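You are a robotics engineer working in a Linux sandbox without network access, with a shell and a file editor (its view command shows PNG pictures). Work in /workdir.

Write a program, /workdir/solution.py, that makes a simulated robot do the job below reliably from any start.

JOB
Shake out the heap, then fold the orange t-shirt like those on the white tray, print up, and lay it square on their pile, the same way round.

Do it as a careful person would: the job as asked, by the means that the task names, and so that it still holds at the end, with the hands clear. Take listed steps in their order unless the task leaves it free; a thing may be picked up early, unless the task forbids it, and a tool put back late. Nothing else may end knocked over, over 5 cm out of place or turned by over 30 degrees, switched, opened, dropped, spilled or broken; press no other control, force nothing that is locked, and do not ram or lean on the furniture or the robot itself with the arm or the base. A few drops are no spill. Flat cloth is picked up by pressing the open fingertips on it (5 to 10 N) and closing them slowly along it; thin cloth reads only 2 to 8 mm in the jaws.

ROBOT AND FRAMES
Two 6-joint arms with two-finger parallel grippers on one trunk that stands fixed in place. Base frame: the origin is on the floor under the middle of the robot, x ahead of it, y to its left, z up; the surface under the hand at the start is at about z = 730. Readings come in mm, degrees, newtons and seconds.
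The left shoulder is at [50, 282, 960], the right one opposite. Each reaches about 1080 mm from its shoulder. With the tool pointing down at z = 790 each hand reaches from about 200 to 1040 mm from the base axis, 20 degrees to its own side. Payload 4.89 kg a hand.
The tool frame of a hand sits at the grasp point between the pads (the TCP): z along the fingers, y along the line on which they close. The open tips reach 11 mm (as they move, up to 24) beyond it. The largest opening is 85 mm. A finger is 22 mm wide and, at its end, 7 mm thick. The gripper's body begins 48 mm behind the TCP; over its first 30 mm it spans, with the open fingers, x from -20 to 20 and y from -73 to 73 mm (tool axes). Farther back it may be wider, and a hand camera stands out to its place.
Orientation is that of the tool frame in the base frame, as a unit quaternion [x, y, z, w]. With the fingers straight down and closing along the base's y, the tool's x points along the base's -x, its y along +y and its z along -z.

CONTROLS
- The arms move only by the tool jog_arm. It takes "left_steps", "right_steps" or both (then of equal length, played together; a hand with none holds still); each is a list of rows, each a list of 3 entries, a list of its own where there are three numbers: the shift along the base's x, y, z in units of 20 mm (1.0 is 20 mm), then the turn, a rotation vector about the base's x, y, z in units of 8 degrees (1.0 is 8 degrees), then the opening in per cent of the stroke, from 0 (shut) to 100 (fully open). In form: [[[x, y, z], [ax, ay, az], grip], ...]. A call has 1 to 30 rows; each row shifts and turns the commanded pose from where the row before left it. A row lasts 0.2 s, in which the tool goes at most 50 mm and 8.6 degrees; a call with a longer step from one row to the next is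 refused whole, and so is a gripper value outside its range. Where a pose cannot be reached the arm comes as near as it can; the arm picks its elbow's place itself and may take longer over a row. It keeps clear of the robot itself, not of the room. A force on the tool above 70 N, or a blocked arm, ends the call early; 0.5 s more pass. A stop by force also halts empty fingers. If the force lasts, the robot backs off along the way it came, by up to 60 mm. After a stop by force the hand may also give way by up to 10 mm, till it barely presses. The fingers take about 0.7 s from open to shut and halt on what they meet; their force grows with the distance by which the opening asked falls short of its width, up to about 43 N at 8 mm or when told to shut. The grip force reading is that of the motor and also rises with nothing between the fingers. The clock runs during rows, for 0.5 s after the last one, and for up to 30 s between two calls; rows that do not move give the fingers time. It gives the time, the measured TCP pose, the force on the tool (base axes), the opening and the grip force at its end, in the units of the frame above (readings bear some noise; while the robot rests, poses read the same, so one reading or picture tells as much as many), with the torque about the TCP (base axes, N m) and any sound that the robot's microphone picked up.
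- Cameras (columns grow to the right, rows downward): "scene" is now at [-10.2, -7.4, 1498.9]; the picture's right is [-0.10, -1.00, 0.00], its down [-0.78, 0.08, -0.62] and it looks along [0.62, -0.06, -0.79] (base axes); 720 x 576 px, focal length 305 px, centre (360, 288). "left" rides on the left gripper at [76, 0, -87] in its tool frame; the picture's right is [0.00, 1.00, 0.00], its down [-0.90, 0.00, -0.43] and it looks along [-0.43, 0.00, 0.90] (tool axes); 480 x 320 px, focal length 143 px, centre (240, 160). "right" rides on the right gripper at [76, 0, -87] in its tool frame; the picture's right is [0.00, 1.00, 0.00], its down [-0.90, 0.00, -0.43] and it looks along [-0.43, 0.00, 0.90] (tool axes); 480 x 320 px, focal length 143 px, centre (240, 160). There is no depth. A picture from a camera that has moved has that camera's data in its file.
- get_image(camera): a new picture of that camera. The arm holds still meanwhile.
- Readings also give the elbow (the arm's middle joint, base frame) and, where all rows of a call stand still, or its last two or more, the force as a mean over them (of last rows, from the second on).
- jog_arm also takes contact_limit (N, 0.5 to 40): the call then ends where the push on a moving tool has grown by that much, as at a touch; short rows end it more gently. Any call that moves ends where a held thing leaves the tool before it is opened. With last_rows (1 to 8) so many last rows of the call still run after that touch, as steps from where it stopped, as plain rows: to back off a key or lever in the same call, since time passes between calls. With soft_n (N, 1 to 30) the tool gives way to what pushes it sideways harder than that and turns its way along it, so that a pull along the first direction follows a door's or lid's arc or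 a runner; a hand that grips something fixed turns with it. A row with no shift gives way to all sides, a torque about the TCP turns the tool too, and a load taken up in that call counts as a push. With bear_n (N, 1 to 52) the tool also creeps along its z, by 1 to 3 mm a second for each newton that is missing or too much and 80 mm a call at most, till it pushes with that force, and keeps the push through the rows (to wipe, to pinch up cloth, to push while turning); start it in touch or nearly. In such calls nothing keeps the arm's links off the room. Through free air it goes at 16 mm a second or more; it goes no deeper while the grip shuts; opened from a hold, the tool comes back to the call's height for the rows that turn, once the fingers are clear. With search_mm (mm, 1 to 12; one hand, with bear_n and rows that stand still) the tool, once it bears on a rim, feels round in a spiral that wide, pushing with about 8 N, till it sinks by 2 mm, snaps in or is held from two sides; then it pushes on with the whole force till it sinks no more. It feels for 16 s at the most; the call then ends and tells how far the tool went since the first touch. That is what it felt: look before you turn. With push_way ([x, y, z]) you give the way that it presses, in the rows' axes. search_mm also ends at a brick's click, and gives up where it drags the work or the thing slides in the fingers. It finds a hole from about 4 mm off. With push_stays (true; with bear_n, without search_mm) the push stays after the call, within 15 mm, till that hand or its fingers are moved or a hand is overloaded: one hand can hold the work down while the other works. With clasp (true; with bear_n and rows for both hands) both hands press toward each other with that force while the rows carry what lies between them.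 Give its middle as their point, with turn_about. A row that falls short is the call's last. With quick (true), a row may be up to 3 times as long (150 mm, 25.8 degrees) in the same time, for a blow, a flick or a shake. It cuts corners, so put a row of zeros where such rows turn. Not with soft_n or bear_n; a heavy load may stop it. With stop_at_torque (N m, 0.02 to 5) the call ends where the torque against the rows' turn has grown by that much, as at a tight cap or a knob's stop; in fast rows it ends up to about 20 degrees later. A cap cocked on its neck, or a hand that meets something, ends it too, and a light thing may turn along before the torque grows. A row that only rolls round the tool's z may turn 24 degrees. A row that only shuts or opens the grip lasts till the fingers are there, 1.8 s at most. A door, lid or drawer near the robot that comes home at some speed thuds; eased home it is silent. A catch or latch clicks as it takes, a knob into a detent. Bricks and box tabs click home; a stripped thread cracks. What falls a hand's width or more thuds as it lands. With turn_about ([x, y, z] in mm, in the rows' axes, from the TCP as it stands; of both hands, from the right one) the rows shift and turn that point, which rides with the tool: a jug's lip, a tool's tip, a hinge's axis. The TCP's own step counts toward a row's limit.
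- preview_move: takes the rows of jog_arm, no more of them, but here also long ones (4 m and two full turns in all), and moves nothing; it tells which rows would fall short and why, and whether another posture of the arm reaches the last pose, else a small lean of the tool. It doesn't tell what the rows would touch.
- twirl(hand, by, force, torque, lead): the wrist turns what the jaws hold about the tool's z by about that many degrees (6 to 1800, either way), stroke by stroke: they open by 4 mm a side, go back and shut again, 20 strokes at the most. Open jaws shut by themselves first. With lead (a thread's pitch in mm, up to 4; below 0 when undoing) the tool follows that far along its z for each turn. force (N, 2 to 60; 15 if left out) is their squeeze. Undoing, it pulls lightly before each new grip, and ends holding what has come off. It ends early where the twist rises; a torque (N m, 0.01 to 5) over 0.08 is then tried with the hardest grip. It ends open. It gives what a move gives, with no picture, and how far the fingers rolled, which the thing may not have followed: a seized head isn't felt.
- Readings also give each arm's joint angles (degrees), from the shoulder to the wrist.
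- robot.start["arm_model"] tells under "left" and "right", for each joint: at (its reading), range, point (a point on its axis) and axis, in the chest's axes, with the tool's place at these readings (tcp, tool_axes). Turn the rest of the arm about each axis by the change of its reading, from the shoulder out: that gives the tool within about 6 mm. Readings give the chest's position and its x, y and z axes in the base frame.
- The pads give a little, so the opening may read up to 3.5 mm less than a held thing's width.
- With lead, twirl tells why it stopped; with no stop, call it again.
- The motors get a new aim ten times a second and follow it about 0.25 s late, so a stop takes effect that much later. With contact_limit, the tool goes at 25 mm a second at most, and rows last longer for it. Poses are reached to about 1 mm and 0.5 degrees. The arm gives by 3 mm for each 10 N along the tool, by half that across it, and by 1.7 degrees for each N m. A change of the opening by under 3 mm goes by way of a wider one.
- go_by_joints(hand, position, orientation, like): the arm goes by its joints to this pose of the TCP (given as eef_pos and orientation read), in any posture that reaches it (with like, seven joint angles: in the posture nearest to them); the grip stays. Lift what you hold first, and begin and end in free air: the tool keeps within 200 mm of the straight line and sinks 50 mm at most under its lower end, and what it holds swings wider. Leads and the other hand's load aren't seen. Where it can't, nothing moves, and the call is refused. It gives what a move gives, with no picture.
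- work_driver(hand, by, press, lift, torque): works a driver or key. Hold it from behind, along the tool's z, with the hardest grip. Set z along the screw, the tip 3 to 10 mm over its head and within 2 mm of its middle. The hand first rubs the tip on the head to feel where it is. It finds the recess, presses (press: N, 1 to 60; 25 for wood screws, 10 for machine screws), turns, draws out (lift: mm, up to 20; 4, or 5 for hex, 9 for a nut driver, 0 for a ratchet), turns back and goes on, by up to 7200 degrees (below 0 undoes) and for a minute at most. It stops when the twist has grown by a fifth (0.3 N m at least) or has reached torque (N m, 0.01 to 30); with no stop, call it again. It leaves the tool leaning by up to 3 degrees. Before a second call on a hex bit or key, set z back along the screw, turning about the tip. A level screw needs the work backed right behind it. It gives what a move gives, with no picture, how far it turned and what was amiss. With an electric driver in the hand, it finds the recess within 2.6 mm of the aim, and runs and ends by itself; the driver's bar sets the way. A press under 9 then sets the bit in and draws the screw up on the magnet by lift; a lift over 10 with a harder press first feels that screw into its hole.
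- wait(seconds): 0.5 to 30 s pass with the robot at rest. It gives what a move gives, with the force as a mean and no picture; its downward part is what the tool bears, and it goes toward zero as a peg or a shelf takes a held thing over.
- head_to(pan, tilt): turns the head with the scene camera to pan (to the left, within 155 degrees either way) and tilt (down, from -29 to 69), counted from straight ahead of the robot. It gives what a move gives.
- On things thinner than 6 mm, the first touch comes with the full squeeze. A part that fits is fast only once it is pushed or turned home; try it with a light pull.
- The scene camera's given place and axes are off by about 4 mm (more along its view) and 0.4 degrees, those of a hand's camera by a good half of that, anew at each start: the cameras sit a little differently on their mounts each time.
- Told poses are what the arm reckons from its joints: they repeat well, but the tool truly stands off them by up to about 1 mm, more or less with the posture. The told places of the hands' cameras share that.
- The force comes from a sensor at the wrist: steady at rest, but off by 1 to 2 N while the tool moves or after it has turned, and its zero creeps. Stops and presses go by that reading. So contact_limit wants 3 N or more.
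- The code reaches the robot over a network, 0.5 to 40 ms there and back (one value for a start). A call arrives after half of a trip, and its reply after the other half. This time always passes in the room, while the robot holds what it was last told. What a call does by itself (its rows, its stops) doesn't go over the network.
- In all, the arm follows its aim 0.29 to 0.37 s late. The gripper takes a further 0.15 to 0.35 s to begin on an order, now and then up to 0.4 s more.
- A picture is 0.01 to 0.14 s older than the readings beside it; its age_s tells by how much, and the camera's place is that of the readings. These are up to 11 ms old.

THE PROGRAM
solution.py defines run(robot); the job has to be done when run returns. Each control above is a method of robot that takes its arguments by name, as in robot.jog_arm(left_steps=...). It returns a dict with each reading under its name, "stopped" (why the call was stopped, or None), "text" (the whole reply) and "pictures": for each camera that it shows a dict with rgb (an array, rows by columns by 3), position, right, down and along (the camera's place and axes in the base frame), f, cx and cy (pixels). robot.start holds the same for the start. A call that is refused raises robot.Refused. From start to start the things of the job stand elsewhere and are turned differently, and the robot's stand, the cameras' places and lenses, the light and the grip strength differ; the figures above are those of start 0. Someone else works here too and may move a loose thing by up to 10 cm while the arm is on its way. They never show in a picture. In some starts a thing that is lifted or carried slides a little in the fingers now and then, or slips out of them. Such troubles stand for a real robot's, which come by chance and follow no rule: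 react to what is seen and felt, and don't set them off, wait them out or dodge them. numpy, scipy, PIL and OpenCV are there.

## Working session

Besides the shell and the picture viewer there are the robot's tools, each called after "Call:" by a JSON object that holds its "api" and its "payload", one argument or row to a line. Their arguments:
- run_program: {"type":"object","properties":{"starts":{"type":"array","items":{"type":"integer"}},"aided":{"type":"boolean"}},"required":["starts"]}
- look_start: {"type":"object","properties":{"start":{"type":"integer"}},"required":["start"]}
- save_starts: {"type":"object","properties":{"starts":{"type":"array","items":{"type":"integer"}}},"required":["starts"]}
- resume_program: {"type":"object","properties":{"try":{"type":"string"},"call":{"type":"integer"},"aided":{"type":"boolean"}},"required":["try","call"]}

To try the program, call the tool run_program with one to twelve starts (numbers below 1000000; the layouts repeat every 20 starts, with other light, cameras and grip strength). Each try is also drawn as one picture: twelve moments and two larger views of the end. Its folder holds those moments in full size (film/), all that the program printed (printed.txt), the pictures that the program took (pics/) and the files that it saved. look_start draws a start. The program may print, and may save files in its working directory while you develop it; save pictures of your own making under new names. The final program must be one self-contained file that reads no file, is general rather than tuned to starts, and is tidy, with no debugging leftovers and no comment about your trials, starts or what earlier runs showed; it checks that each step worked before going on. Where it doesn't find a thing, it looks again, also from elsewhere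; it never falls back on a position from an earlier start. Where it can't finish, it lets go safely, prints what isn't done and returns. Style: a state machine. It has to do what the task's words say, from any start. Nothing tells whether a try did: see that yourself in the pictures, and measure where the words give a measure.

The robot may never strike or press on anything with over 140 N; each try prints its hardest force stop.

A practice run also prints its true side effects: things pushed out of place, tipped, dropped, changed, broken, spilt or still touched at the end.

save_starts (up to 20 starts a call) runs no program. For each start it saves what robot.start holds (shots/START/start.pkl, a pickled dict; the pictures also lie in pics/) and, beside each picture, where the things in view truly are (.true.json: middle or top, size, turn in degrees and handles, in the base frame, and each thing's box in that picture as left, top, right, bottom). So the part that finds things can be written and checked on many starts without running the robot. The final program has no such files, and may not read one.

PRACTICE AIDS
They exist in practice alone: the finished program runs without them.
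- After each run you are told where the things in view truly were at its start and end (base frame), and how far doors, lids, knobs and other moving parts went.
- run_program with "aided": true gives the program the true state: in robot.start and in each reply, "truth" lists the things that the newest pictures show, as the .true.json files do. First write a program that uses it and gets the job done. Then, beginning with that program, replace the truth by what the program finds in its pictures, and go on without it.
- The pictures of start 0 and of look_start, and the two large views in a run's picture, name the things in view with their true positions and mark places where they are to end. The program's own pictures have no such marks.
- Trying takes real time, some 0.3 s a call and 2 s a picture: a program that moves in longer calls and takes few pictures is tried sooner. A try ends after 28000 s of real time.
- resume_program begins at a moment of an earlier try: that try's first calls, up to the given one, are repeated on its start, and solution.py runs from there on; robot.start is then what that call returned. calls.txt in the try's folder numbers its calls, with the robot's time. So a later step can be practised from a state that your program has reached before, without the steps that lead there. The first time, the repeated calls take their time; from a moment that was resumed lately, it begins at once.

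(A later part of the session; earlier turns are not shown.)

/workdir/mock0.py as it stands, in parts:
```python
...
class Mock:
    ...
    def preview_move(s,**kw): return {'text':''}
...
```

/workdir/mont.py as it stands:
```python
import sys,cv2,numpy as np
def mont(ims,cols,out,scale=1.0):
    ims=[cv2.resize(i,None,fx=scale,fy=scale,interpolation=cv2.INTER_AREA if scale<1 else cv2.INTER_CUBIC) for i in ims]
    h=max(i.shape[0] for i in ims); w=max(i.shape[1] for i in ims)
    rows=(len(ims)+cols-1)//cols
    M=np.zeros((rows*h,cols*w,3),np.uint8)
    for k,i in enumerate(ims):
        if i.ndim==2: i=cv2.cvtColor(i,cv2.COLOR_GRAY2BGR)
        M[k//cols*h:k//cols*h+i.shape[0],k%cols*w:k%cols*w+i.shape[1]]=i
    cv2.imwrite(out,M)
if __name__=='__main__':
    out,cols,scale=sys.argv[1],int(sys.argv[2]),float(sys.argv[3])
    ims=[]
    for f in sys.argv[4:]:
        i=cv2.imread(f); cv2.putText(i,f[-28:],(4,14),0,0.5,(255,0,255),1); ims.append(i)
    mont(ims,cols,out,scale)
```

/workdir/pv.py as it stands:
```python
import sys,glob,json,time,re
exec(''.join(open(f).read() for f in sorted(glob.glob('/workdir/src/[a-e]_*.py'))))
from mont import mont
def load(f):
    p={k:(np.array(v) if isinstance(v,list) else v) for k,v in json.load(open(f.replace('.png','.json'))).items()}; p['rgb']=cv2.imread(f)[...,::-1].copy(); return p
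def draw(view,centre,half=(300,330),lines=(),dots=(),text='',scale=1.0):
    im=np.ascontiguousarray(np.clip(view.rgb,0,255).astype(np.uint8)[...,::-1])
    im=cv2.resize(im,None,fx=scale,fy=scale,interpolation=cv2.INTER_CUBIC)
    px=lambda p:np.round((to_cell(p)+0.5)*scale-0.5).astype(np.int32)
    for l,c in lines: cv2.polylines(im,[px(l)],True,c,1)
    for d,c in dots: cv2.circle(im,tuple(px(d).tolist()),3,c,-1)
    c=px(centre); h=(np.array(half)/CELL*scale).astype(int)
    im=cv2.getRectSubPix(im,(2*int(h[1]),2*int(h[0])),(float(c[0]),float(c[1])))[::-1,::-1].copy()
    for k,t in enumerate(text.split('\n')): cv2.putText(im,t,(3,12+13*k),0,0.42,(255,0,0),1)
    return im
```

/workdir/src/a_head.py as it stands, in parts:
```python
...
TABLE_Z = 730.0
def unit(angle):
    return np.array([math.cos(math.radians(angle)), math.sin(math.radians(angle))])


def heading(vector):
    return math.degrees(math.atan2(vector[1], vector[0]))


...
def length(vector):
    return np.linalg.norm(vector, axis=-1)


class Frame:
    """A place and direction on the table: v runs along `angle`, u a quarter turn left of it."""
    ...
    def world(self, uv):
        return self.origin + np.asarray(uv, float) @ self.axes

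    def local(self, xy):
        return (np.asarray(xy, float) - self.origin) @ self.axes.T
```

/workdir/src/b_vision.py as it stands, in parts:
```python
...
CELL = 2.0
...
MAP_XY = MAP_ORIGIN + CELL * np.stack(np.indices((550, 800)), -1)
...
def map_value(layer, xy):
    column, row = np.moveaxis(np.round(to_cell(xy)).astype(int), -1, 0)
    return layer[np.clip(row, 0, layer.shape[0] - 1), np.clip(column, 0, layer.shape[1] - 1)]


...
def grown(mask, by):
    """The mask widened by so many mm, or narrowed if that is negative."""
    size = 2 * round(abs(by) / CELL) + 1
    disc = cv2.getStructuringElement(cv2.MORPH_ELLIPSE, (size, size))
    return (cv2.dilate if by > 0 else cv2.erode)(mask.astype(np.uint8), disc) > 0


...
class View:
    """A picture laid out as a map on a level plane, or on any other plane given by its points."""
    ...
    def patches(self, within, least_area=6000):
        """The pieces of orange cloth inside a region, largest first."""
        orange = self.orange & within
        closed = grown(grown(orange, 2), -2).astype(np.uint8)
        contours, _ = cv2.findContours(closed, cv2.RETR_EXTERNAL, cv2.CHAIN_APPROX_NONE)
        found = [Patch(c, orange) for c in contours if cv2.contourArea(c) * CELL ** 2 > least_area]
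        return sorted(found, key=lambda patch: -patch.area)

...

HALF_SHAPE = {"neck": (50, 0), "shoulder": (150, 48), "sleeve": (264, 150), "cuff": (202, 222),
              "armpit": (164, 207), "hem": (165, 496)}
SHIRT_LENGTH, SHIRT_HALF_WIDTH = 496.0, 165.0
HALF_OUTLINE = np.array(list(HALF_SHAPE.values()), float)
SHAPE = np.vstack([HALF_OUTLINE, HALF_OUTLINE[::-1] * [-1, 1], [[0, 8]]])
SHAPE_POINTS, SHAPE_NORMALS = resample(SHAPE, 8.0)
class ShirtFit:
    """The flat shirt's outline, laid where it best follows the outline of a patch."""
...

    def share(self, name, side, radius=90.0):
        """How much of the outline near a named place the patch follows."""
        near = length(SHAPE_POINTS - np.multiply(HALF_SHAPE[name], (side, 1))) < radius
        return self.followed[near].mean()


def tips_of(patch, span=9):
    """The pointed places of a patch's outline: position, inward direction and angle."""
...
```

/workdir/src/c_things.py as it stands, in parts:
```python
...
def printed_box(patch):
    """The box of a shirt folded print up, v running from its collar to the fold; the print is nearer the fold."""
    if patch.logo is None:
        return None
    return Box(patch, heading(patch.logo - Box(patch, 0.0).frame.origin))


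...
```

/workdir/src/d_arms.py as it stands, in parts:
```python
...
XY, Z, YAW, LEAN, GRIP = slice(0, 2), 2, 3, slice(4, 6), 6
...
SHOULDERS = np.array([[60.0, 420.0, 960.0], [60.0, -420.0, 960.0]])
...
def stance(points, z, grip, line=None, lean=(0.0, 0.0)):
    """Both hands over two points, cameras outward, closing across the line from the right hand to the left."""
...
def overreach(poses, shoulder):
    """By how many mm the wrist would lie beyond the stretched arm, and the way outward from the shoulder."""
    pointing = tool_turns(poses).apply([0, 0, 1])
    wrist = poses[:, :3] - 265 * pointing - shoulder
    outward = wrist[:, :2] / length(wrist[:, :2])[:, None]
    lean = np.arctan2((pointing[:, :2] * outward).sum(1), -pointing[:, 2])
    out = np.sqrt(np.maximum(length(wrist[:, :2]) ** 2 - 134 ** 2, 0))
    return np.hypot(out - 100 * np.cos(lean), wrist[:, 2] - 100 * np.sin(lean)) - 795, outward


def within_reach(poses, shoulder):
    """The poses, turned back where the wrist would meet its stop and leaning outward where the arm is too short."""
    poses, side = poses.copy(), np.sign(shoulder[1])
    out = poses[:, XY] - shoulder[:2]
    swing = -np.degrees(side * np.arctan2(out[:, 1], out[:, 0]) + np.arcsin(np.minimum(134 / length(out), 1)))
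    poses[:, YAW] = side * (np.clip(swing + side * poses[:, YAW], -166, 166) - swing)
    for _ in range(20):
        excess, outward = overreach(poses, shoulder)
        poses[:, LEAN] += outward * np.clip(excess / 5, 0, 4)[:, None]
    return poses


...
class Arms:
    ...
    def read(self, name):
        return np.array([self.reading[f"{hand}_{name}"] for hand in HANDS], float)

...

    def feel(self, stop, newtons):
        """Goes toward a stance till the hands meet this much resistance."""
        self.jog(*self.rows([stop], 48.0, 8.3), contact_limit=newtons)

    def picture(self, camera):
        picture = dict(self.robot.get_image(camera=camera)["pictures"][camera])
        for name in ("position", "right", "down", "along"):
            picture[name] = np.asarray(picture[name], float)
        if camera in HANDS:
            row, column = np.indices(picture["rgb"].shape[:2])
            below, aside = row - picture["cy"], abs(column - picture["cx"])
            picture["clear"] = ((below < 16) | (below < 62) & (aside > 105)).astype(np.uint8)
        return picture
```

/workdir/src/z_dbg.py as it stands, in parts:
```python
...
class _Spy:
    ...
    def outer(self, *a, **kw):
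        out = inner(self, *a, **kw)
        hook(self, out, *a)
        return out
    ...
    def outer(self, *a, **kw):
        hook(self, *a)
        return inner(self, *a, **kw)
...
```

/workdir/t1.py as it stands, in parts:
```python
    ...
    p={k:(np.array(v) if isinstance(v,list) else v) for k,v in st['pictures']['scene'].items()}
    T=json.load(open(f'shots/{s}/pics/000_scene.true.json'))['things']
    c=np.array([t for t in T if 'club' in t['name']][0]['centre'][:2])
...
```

View /workdir/v/a.png

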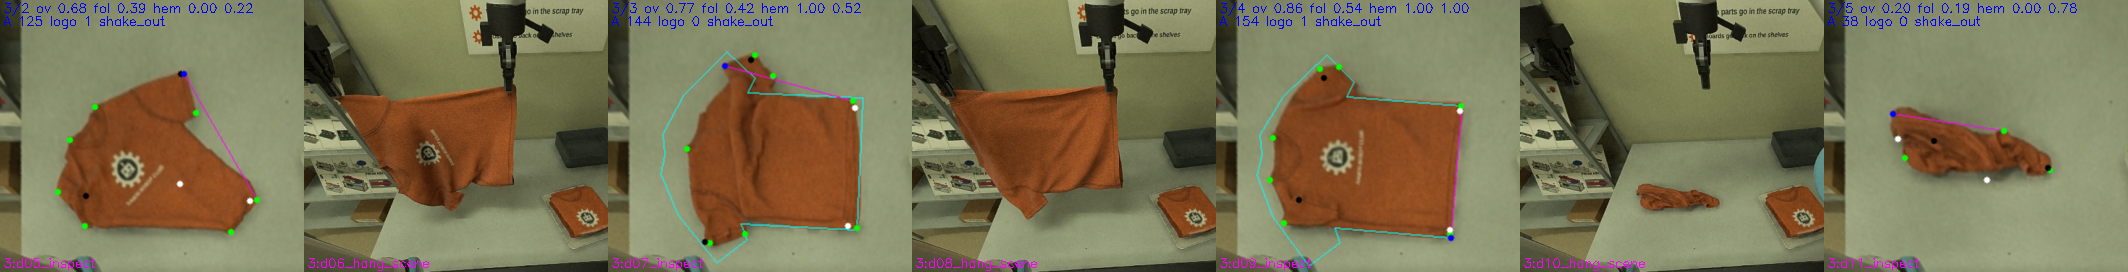

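```bash
cd /workdir; python3 - <<'E'
import re,collections
rows=collections.OrderedDict()
for l in open('runs/007_start0/log.txt'):
    m=re.match(r'# (\d+) (\d+) (\(.*?\)) (-?\d+) (.*)',l)
    if not m: continue
    t=m[5]
    c='.' if 'every row' in t else 'O' if 'other arm' in t else 'B' if 'body' in t else 'J' if 'joint' in t else 'R'
    rows.setdefault((m[2],m[3]),[]).append(c)
print(' '*22,' '.join('%3d'%a for a in range(-30,211,15)))
for k,v in rows.items(): print('%-22s'%(k[0]+' '+k[1]),' '.join('%3s'%c for c in v))
E
grep -h "jog 28" runs/006_start*/log.txt | cut -c1-130 | head
```

```text
                       -30 -15   0  15  30  45  60  75  90 105 120 135 150 165 180 195 210
180 (450, -50)           O   O   .   .   .   .   .   .   .   .   .   .   .   .   .   O   O
180 (450, 100)           O   O   O   .   .   .   .   .   .   .   .   .   .   .   .   O   O
180 (450, 250)           O   O   O   .   .   .   .   .   .   .   .   .   .   .   .   .   .
180 (450, 400)           O   O   O   O   O   O   .   .   .   .   .   .   .   .   .   .   .
180 (600, -50)           O   O   .   .   .   .   .   .   .   .   .   .   .   .   O   O   O
180 (600, 100)           O   O   .   .   .   .   .   .   .   .   .   .   .   .   .   .   O
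180 (600, 250)           O   O   O   O   .   .   .   .   .   .   .   .   .   .   .   O   O
180 (600, 400)           O   O   O   O   .   .   .   .   .   .   .   .   .   .   .   .   O
180 (750, -50)           O   O   O   .   .   .   .   .   .   .   .   .   .   .   O   O   O
180 (750, 100)           O   O   O   .   .   .   .   .   .   .   .   .   .   .   .   O   O
180 (750, 250)           O   O   O   O   .   .   .   .   .   .   .   .   .   .   .   O   O
180 (750, 400)           O   .   .   .   .   .   .   .   .   .   .   .   J   J   J   J   J
310 (450, -50)           .   .   .   .   .   .   .   .   .   .   .   .   .   .   .   .   .
310 (450, 100)           .   .   .   .   .   .   .   .   .   .   .   .   .   .   .   .   .
310 (450, 250)           O   .   .   .   .   .   .   .   .   .   .   .   B   B   .   .   .
310 (450, 400)           O   O   .   .   .   .   .   .   .   .   .   .   B   B   B   B   .
310 (600, -50)           .   .   .   .   .   .   .   .   .   .   .   .   .   .   .   .   .
310 (600, 100)           .   .   .   .   .   .   .   .   .   .   .   .   .   .   .   .   .
310 (600, 250)           O   O   .   .   .   .   .   .   .   .   .   .   .   .   .   .   .
310 (600, 400)           O   O   O   .   .   .   .   .   .   .   .   .   .   .   .   J   J
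310 (750, -50)           .   .   .   .   .   .   .   .   .   .   .   .   .   .   .   .   O
310 (750, 100)           O   .   .   .   .   .   .   .   .   .   .   .   .   .   .   .   O
310 (750, 250)           O   O   .   .   .   .   .   .   .   .   .   .   .   .   .   J   O
310 (750, 400)           O   O   O   .   .   .   .   .   .   .   .   .   J   J   J   J   J
00:44:02 t=134.4 #62   jog 28 {}  ([580.5, 483.7, 1296.7], 2.7, [-1.9, -0.3, -1.1]) ([319.8, 300.3, 1295.8], 2.4, [1.3, 1.5, 0.1])
00:48:43 t=175.6 #80   jog 28 {}  ([576.7, 481.0, 1298.3], 4.1, [-1.0, -0.4, -1.2]) ([319.6, 302.4, 1297.8], 2.4, [0.8, 1.8, 0.5])
00:54:19 t=228.3 #104   jog 28 {}  ([588.5, 487.4, 1298.3], 3.2, [-1.1, -0.3, -1.1]) ([308.9, 281.7, 1298.5], 4.4, [1.2, 1.0, 0.0]
00:54:28 t=216.8 #93   jog 28 {}  ([576.2, 483.6, 1297.9], 3.9, [-1.1, -1.3, 0.0]) ([321.4, 303.9, 1296.7], 3.9, [-1.1, 2.1, -0.1]
00:52:17 t=206.3 #88   jog 28 {}  ([580.6, 487.6, 1298.9], 3.5, [0.7, -2.6, -1.0]) ([317.7, 295.9, 1297.6], 2.9, [4.3, -0.1, 2.4])
00:56:52 t=222.3 #93   jog 28 {}  ([644.6, 485.1, 1297.4], 4.1, [-1.2, -1.4, -0.1]) ([380.5, 313.7, 1296.0], 3.2, [0.7, -1.2, 0.5]
00:42:38 t=118.9 #47   jog 28 {}  ([574.6, 482.3, 1298.1], 2.7, [-0.5, -1.1, 0.4]) ([322.4, 308.1, 1296.5], 3.5, [1.8, 2.6, -1.5])
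00:46:28 t=154.7 #64   jog 28 {}  ([579.6, 485.5, 1298.9], 3.1, [-0.6, -1.0, 0.6]) ([318.5, 298.6, 1296.9], 3.5, [2.1, 2.2, -1.6])
00:50:35 t=193.6 #81   jog 28 {}  ([574.0, 482.3, 1298.1], 3.5, [-0.6, -0.9, 0.4]) ([322.1, 306.2, 1296.7], 3.5, [1.8, 1.9, -1.6])
00:54:45 t=229.0 #98   jog 28 {}  ([577.2, 484.1, 1297.7], 4.7, [-0.6, -1.0, 0.4]) ([321.0, 303.6, 1296.9], 4.7, [1.6, 1.9, -2.1])
```

```bash
cd /workdir; cat > t2.py <<'E'
from pv import *
def insp(run,s):
    out=[]
    for l in open(f'runs/{run}_start{s}/log.txt'):
        m=re.search(r'#(\d+) INSPECT \d+/(\d+)',l)
        if m: out.append((int(m[2]),f'runs/{run}_start{s}/pics/{int(m[1]):03d}_scene.png'))
    return out
if __name__=='__main__':
    ims=[]
    for s,k in [(6,2),(6,3),(6,4),(6,5),(6,6),(8,2),(1,3),(11,6),(2,3),(2,6),(0,4),(10,6)]:
        f=dict(insp('006',s))[k]; v=View(load(f))
        ims.append(draw(v,(690,195),(150,300),text=f'{s}/{k}',scale=2.1))
    mont(ims,3,'v/a.png')
E
python3 t2.py
```

```text
Traceback (most recent call last):
  File "/workdir/t2.py", line 11, in <module>
    f=dict(insp('006',s))[k]; v=View(load(f))
                                     ~~~~^^^
  File "/workdir/pv.py", line 5, in load
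    p={k:(np.array(v) if isinstance(v,list) else v) for k,v in json.load(open(f.replace('.png','.json'))).items()}; p['rgb']=cv2.imread(f)[...,::-1].copy(); return p
                                                                         ~~~~^^^^^^^^^^^^^^^^^^^^^^^^^^^
FileNotFoundError: [Errno 2] No such file or directory: 'runs/006_start6/pics/036_scene.json'
```

View /workdir/v/a.png

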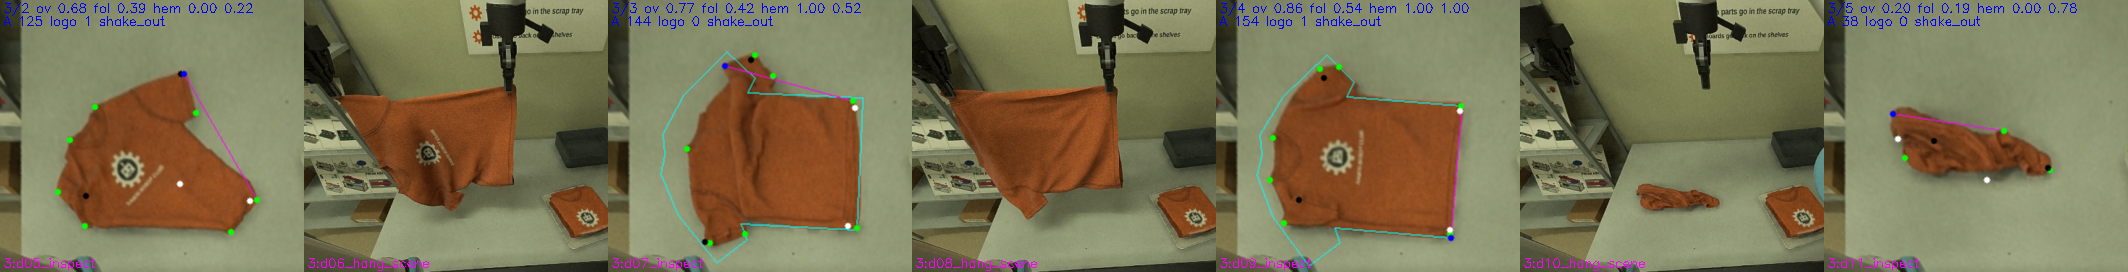

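```bash
cd /workdir; ls runs/006_start6/pics | grep png | tr '\n' ' '; grep -c "  pic" runs/006_start6/log.txt; grep get_image runs/006_start6/calls.txt | tr '\n' ';'
```

```text
000_left.png 000_right.png 000_scene.png 002_scene.png 004_right.png 006_right.png 009_scene.png 011_left.png 012_right.png 022_scene.png 028_scene.png 030_left.png 031_right.png 041_scene.png 047_scene.png 049_left.png 050_right.png 060_scene.png 063_scene.png 068_scene.png 070_left.png 071_right.png 080_scene.png 083_scene.png 088_scene.png 090_left.png 091_right.png 099_scene.png 102_scene.png 107_scene.png 109_left.png 110_right.png 118_scene.png 121_scene.png 125_scene.png 32
2 3.0 s get_image;4 6.0 s get_image;6 7.5 s get_image;8 10.5 s get_image;10 13.8 s get_image;11 13.9 s get_image;18 46.5 s get_image;22 58.0 s get_image;24 61.4 s get_image;25 61.5 s get_image;32 82.0 s get_image;36 92.7 s get_image;38 96.1 s get_image;39 96.2 s get_image;46 116.6 s get_image;49 121.2 s get_image;53 132.1 s get_image;55 135.5 s get_image;56 135.5 s get_image;63 152.4 s get_image;66 157.0 s get_image;70 167.8 s get_image;72 171.2 s get_image;73 171.2 s get_image;80 191.2 s get_image;83 196.2 s get_image;87 207.3 s get_image;89 210.7 s get_image;90 210.8 s get_image;97 226.7 s get_image;100 231.3 s get_image;104 242.4 s get_image;
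```

```bash
cd /workdir; cat >> pv.py <<'E'
import ast
def events(run,s):
    """log lines with the newest picture and truth"""
    d=f'runs/{run}_start{s}'; fs=[f for f in sorted(glob.glob(d+'/pics/*.png')) if '/000_' not in f]; k=-1; truth=None
    for l in open(d+'/log.txt'):
        if '   pic ' in l:
            k+=1
            try: truth=ast.literal_eval(l[l.index('{'):].strip())
            except Exception: truth=None
        yield l,(fs[k] if 0<=k<len(fs) else None),truth
def insp(run,s):
    return {int(re.search(r'INSPECT \d+/(\d+)',l)[1]):(f,t) for l,f,t in events(run,s) if 'INSPECT' in l}
E
cat > t2.py <<'E'
from pv import *
ims=[]
for s,k in [(6,2),(6,3),(6,4),(6,5),(6,6),(8,2),(1,3),(11,6),(2,3),(2,6),(0,4),(10,6)]:
    f,t=insp('006',s)[k]; v=View(load(f))
    ims.append(draw(v,(690,195),(150,300),dots=[(np.array(c[:2]),(0,0,0)) for c in t['own_corners']],text=f'{s}/{k} {t["lies_open"]} top {t["top_z"]}',scale=2.1))
mont(ims,3,'v/a.png')
E
python3 t2.py
```

```text
(no output)
```

View /workdir/v/a.png

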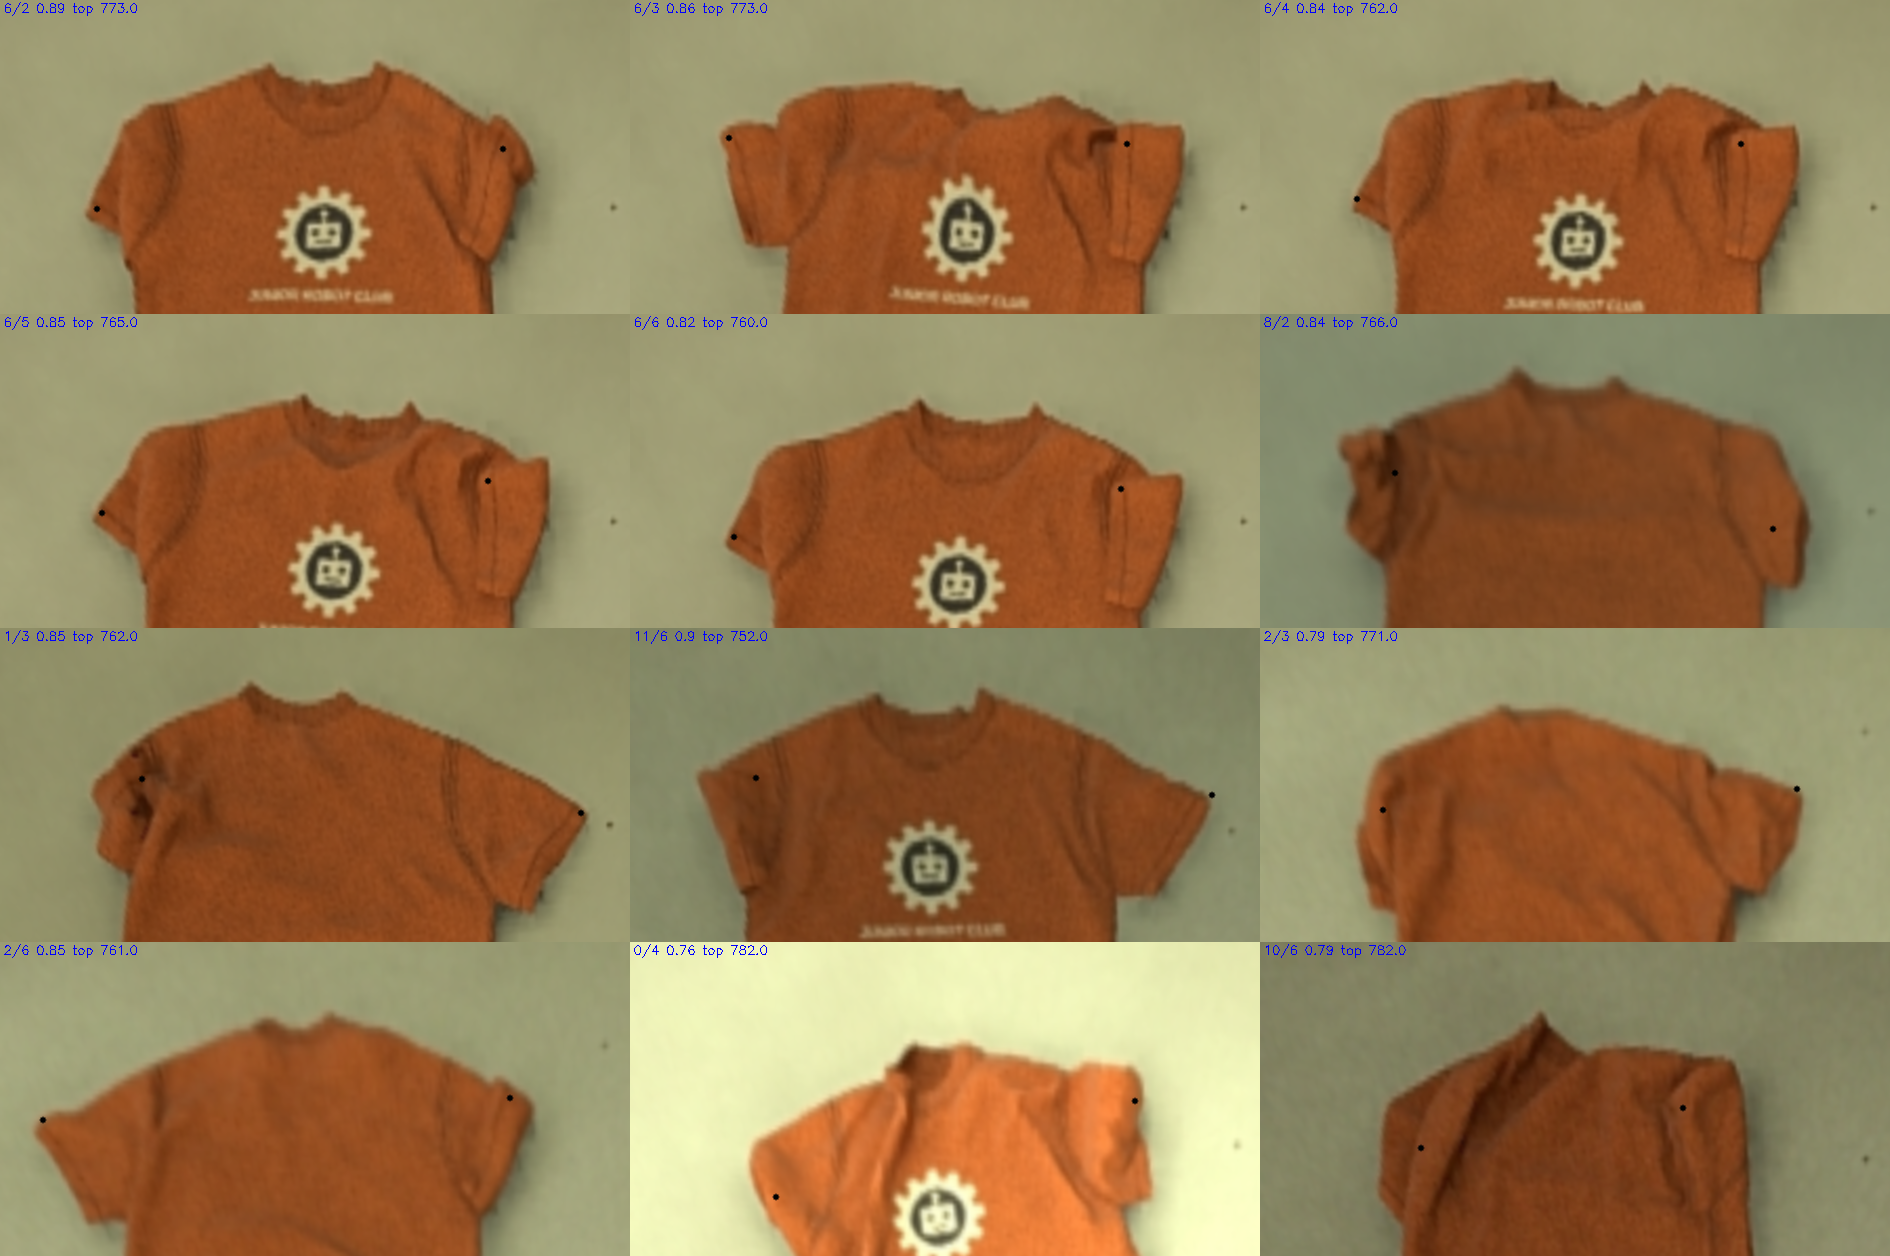

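```bash
cd /workdir; cat > t3.py <<'E'
from pv import *
ims=[]
for s in (0,1,3,6):
    f=f'runs/006_start{s}/pics/006_right.png'; p=load(f)
    T=json.load(open(f'shots/{s}/pics/000_scene.true.json'))['things']
    pile=max([t for t in T if t['name'].startswith('folded')],key=lambda t:t['centre'][2]); print(pile)
    F=Frame(pile['centre'][:2],pile['yaw']-90)
    v=View(p,786); P=v.patches(length(MAP_XY-F.origin)<220)[0]; b=printed_box(P)
    L=F.local(P.outline); print(L.min(0).round(1),L.max(0).round(1),b.size,F.local(b.frame.origin),F.local(P.logo))
    ims.append(draw(v,F.origin,(170,170),[(b.corners,(255,255,0)),(F.world([[-107.5,-122],[107.5,-122],[107.5,122],[-107.5,122]]),(0,255,0))],scale=2.8))
for s,k in ((6,2),(6,5),(11,6),(1,3)):
    f,t=insp('006',s)[k]; v=View(load(f)); P=v.patches(MAP_XY[...,1]>-150)[0]; fit=ShirtFit(P); L=fit.frame.local(P.outline)
    print(s,k,[(vv,(lambda q:(q.min().round(),q.max().round()))(L[abs(L[:,1]-vv)<8,0])) for vv in (260,350,440)],L[:,1].min().round(),L[:,1].max().round())
mont(ims,4,'v/a.png')
E
python3 t3.py
```

```text
{'name': 'folded orange t-shirt', 'centre': [419.0, -359.0, 786.0], 'size': [215.0, 244.0, 21.0], 'yaw': -120.0, 'tilt': 0, 'foot_top_z': [775.0, 796.0], 'box': [427, 278, 512, 360]}
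[-104.7 -114. ] [104.6 117.6] [204.58843976 222.8449811 ] [ 1.54834596 -1.18427075] [-6.08180008 55.00187824]
{'name': 'folded orange t-shirt', 'centre': [359.0, -380.0, 786.0], 'size': [215.0, 244.0, 21.0], 'yaw': -89.0, 'tilt': 0, 'foot_top_z': [775.0, 796.0], 'box': [495, 322, 613, 425]}
[-105.9 -112.6] [102.2 118.3] [203.98670379 221.79315277] [-1.03526655  0.76126975] [-9.87720949 55.95545939]
{'name': 'folded orange t-shirt', 'centre': [404.0, -320.0, 786.0], 'size': [215.0, 244.0, 21.0], 'yaw': -75.0, 'tilt': 0, 'foot_top_z': [775.0, 796.0], 'box': [411, 291, 502, 364]}
[-101.6 -109.4] [106.9 120. ] [203.83648107 222.24597548] [3.47639049 2.25042545] [-3.30536246 58.21591208]
{'name': 'folded orange t-shirt', 'centre': [378.0, -304.0, 786.0], 'size': [215.0, 244.0, 21.0], 'yaw': -82.0, 'tilt': 0, 'foot_top_z': [775.0, 796.0], 'box': [452, 313, 567, 407]}
[-103.5 -117.7] [107.5 116. ] [206.14045732 224.98467754] [ 2.87840464 -3.85320939] [-5.38005239 52.51754314]
6 2 [(260, (np.float64(-171.0), np.float64(169.0))), (350, (np.float64(-170.0), np.float64(173.0))), (440, (np.float64(-174.0), np.float64(172.0)))] 12.0 497.0
6 5 [(260, (np.float64(-162.0), np.float64(186.0))), (350, (np.float64(-170.0), np.float64(180.0))), (440, (np.float64(-178.0), np.float64(173.0)))] 49.0 499.0
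11 6 [(260, (np.float64(-185.0), np.float64(165.0))), (350, (np.float64(-188.0), np.float64(164.0))), (440, (np.float64(-188.0), np.float64(166.0)))] 37.0 497.0
1 3 [(260, (np.float64(-184.0), np.float64(166.0))), (350, (np.float64(-188.0), np.float64(169.0))), (440, (np.float64(-189.0), np.float64(167.0)))] 42.0 500.0
```

View /workdir/v/a.png

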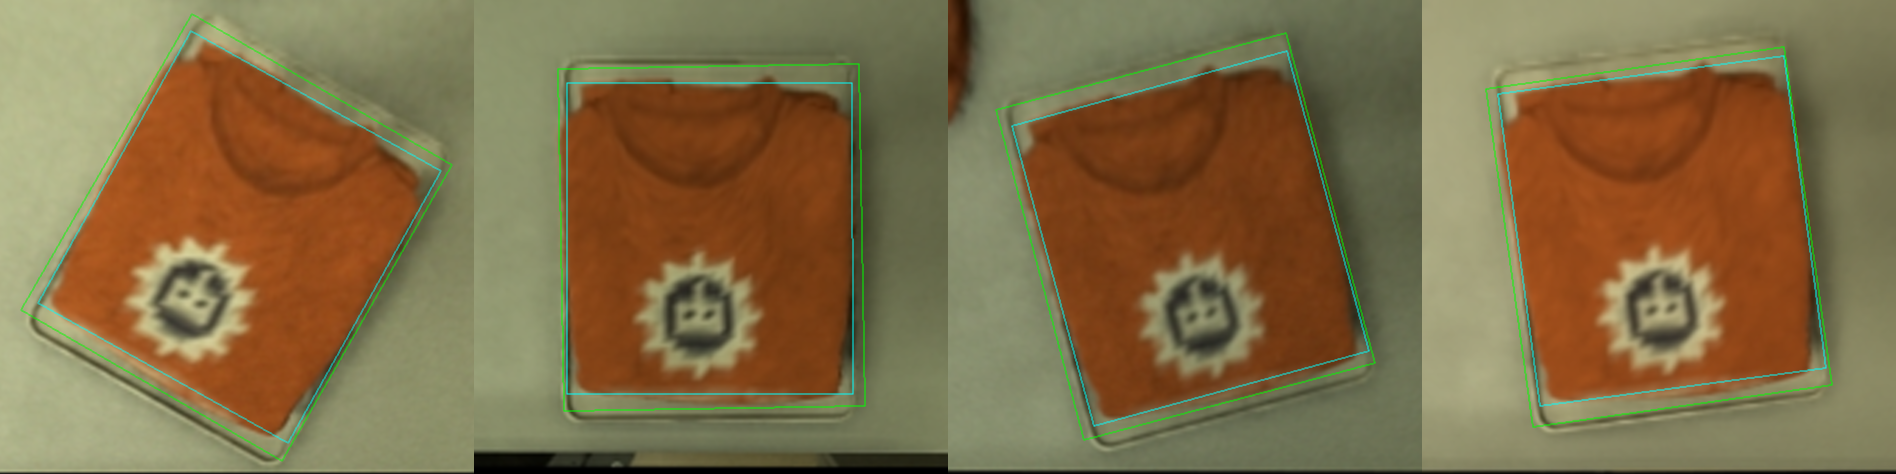

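```bash
cd /workdir; python3 - <<'E'
s=open('src/b_vision.py').read()
s=s.replace('''HALF_SHAPE = {"neck": (50, 0), "shoulder": (150, 48), "sleeve": (264, 150), "cuff": (202, 222),
              "armpit": (164, 207), "hem": (165, 496)}
SHIRT_LENGTH, SHIRT_HALF_WIDTH = 496.0, 165.0''','''HALF_SHAPE = {"neck": (52, 0), "shoulder": (150, 46), "sleeve": (262, 140), "cuff": (206, 214),
              "armpit": (170, 203), "hem": (173, 478)}
SHIRT_HALF_WIDTH, SHIRT_LENGTH = HALF_SHAPE["hem"]''')
s=s.replace("[[0, 8]]","[[0, 14]]")
s=s.replace('''    def share(self, name, side, radius=90.0):
        """How much of the outline near a named place the patch follows."""
        near = length(SHAPE_POINTS - np.multiply(HALF_SHAPE[name], (side, 1))) < radius
        return self.followed[near].mean()
''','''    def outermost(self, near, way, narrow=0.004):
        """The outline's point that lies farthest out in a direction, about a place; all in (u, v)."""
        points = self.frame.local(self.patch.outline)
        aside, out = Frame(near, heading(way)).local(points).T
        return points[np.argmax(out - narrow * aside ** 2)]
''')
open('src/b_vision.py','w').write(s)

s=open('src/d_arms.py').read()
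s=s.replace('''    """By how many mm the wrist would lie beyond the stretched arm, and the way outward from the shoulder."""''','''    """By how many mm the wrist would lie too far out (or, below 0, too near), and the way outward."""''')
s=s.replace('''    return np.hypot(out - 100 * np.cos(lean), wrist[:, 2] - 100 * np.sin(lean)) - 795, outward
''','''    distance = np.hypot(out - 100 * np.cos(lean), wrist[:, 2] - 100 * np.sin(lean))
    return distance - np.clip(distance, 153, 795), outward
''')
s=s.replace("np.clip(excess / 5, 0, 4)","np.clip(excess / 5, -4, 4)").replace("and leaning outward where the arm is too short","and leaning where the arm would not reach")
a=s.index("    def feel(self"); b=s.index("    def picture(self")
s=s[:a]+'''    def can_reach(self, *stops):
        left, right = self.rows(stops, 200.0, 30.0)
        return "short" not in self.robot.preview_move(left_steps=left[:30], right_steps=right[:30])["text"]

'''+s[b:]
open('src/d_arms.py','w').write(s)
E
cat > src/e_plan.py <<'E'


# ------------------------------------------------------------------------------------ planning

class Hold:
    """Two places on the cloth's edge, for the left and the right hand, each with its way into the cloth."""

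    def __init__(self, kind, corners, inward, narrow=0.006):
        self.kind, self.narrow = kind, narrow
        self.corners, self.inward = np.array(corners, float), np.array(inward, float)
        self.span = length(self.corners[0] - self.corners[1])

    def swapped(self):
        return Hold(self.kind, self.corners[::-1], self.inward[::-1], self.narrow)

    def natural(self):
        """The same hold with the left hand on the left."""
        return self if self.corners[0, 1] > self.corners[1, 1] else self.swapped()

    def in_reach(self):
        both = stance(self.corners + 25 * self.inward, TABLE_Z, 0)
        upright = all(abs(overreach(both[k:k + 1], SHOULDERS[k])[0][0]) < 12 for k in (0, 1))
        return upright and -25 < both[1, YAW] < 215


def hold_on(fit, kind, near, way, narrow):
    """A hold on both sides of the shirt, the wearer's right side in the left hand."""
    sides = (1, -1) if fit.patch.logo is None else (-1, 1)
    corners = [fit.outermost(np.multiply(near, (side, 1)), np.multiply(way, (side, 1)), narrow) for side in sides]
    inward = [-np.multiply(way, (side, 1)) @ fit.frame.axes / length(way) for side in sides]
    return Hold(kind, fit.frame.world(corners), inward, narrow)


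def hem_hold(fit):
    return hold_on(fit, "hem", HALF_SHAPE["hem"], (1, 1), 0.006)


def shoulder_hold(fit):
    return hold_on(fit, "shoulders", (SHOULDER_U, 40), (0, -1), 0.06)


def sleeve_hold(fit):
    return hold_on(fit, "sleeves", HALF_SHAPE["sleeve"], (1, 0), 0.003)


def corner_holds(patch, released):
    """Pairs of pointed places, those first that are most likely neighbouring corners of the shirt."""
    cloth, options = MAP_XY[patch.mask][::7], []
    for first, second in itertools.combinations(tips_of(patch), 2):
        hold = Hold("corners", [first[0], second[0]], [first[1], second[1]]).natural()
        line = Frame(hold.corners[0], heading(hold.corners[0] - hold.corners[1]))
        beyond = (line.local(cloth)[:, 0] > 0).mean()
        score = -abs(hold.span - 335) / 120 - 5 * min(beyond, 1 - beyond)
        score -= sum(max(tip[2] - 100, 0) / 50 for tip in (first, second))
        if released is not None:
            line = Frame(released[0], heading(released[0] - released[1]))
            depth = abs(line.local(hold.corners)[:, 0]) / max(abs(line.local(cloth)[:, 0]).max(), 100)
            score += 1.5 * depth.max() + depth.min()
        if hold.span > 200:
            options.append((score, hold))
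    return [hold for _, hold in sorted(options, key=lambda option: -option[0])]


def rim_holds(patch):
    """Pairs of opposite places on the rim of a heap, the widest first."""
    holds = []
    for line in range(30, 151, 10):
        way = unit(line)
        out, aside = (patch.outline - patch.centre) @ way, (patch.outline - patch.centre) @ unit(line + 90)
        corners = [patch.outline[np.argmax(sign * out - 0.006 * aside ** 2)] for sign in (1, -1)]
        holds.append(Hold("rim", corners, [-way, way]))
    return sorted(holds, key=lambda hold: -hold.span)


def holds_for(fit, released):
    """The holds that would help to spread the shirt, the most useful first."""
    holds = []
    if fit.overlap > 0.74:
        shoulders, hem = shoulder_hold(fit), hem_hold(fit)
        body = length(shoulders.corners - hem.corners)
        if (abs(body - 435) < 50).all():
            holds.append(shoulders)
        if abs(hem.span - 2 * SHIRT_HALF_WIDTH) < 55:
            holds += [hem.natural(), hem.natural().swapped()]
    if fit.patch.area > 45000:
        holds += corner_holds(fit.patch, released)
    return holds + rim_holds(fit.patch)


def corner_in(view, near, inward, narrow, radius=65.0):
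    """The outermost cloth near an expected corner, or None if the view shows no corner there."""
    points = MAP_XY[grown(grown(view.orange, -2), 2) & (length(MAP_XY - near) < radius)]
    if len(points) < 60:
        return None
    aside, out = Frame(near, heading(-inward)).local(points).T
    corner = points[np.argsort(narrow * aside ** 2 - out)[:4]].mean(0) - inward * CELL
    return corner if length(corner - near) < radius - 10 else None


def best_place(free, shape, wanted):
    """The point near the wanted one about which a shape lies well within the free table."""
    room = cv2.distanceTransform(free.astype(np.uint8), cv2.DIST_L2, 5) * CELL
    room -= cv2.distanceTransform((~free).astype(np.uint8), cv2.DIST_L2, 5) * CELL
    places = wanted + np.mgrid[-160:161:10, -160:161:10].reshape(2, -1).T
    margin = np.minimum(map_value(room, places[:, None] + shape).min(1), 40)
    return places[np.argmax(margin - 0.15 * length(places - wanted))]


def meeting_point(cameras, points):
    """Where the sight lines from the cameras through the points come nearest to each other."""
    ways = np.asarray(points) - cameras
    across = [np.eye(3) - np.outer(way, way) / (way @ way) for way in ways]
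    return np.linalg.solve(sum(across), sum(a @ camera for a, camera in zip(across, cameras)))


SHOULDER_U = 140.0
E
cat > t4.py <<'E'
from pv import *
rows=[]
for s in (0,1,2,3,6,10,11):
    row=[]
    for k,(f,t) in insp('006',s).items():
        if k==0 or k>6: continue
        v=View(load(f)); P=v.patches((MAP_XY[...,1]>-170)&(MAP_XY[...,1]<590)&(MAP_XY[...,0]<990))[0]; fit=ShirtFit(P)
        rel=np.array([[340,340.],[340,40.]])
        h=next(h for h in holds_for(fit,rel) if h.in_reach())
        L=[(h.corners,(255,0,255))]+([(fit.frame.world(SHAPE),(255,255,0))] if fit.overlap>0.7 else [])
        row.append(draw(v,(560,200),(320,360),L,[(h.corners[0],(255,0,0))],f'{s}/{k} ov {fit.overlap:.2f} {h.kind} {h.span:.0f}',0.8))
    rows+=row+[np.zeros((2,2,3),np.uint8)]*(6-len(row))
mont(rows,6,'v/a.png')
E
python3 t4.py
```

```text
(no output)
```

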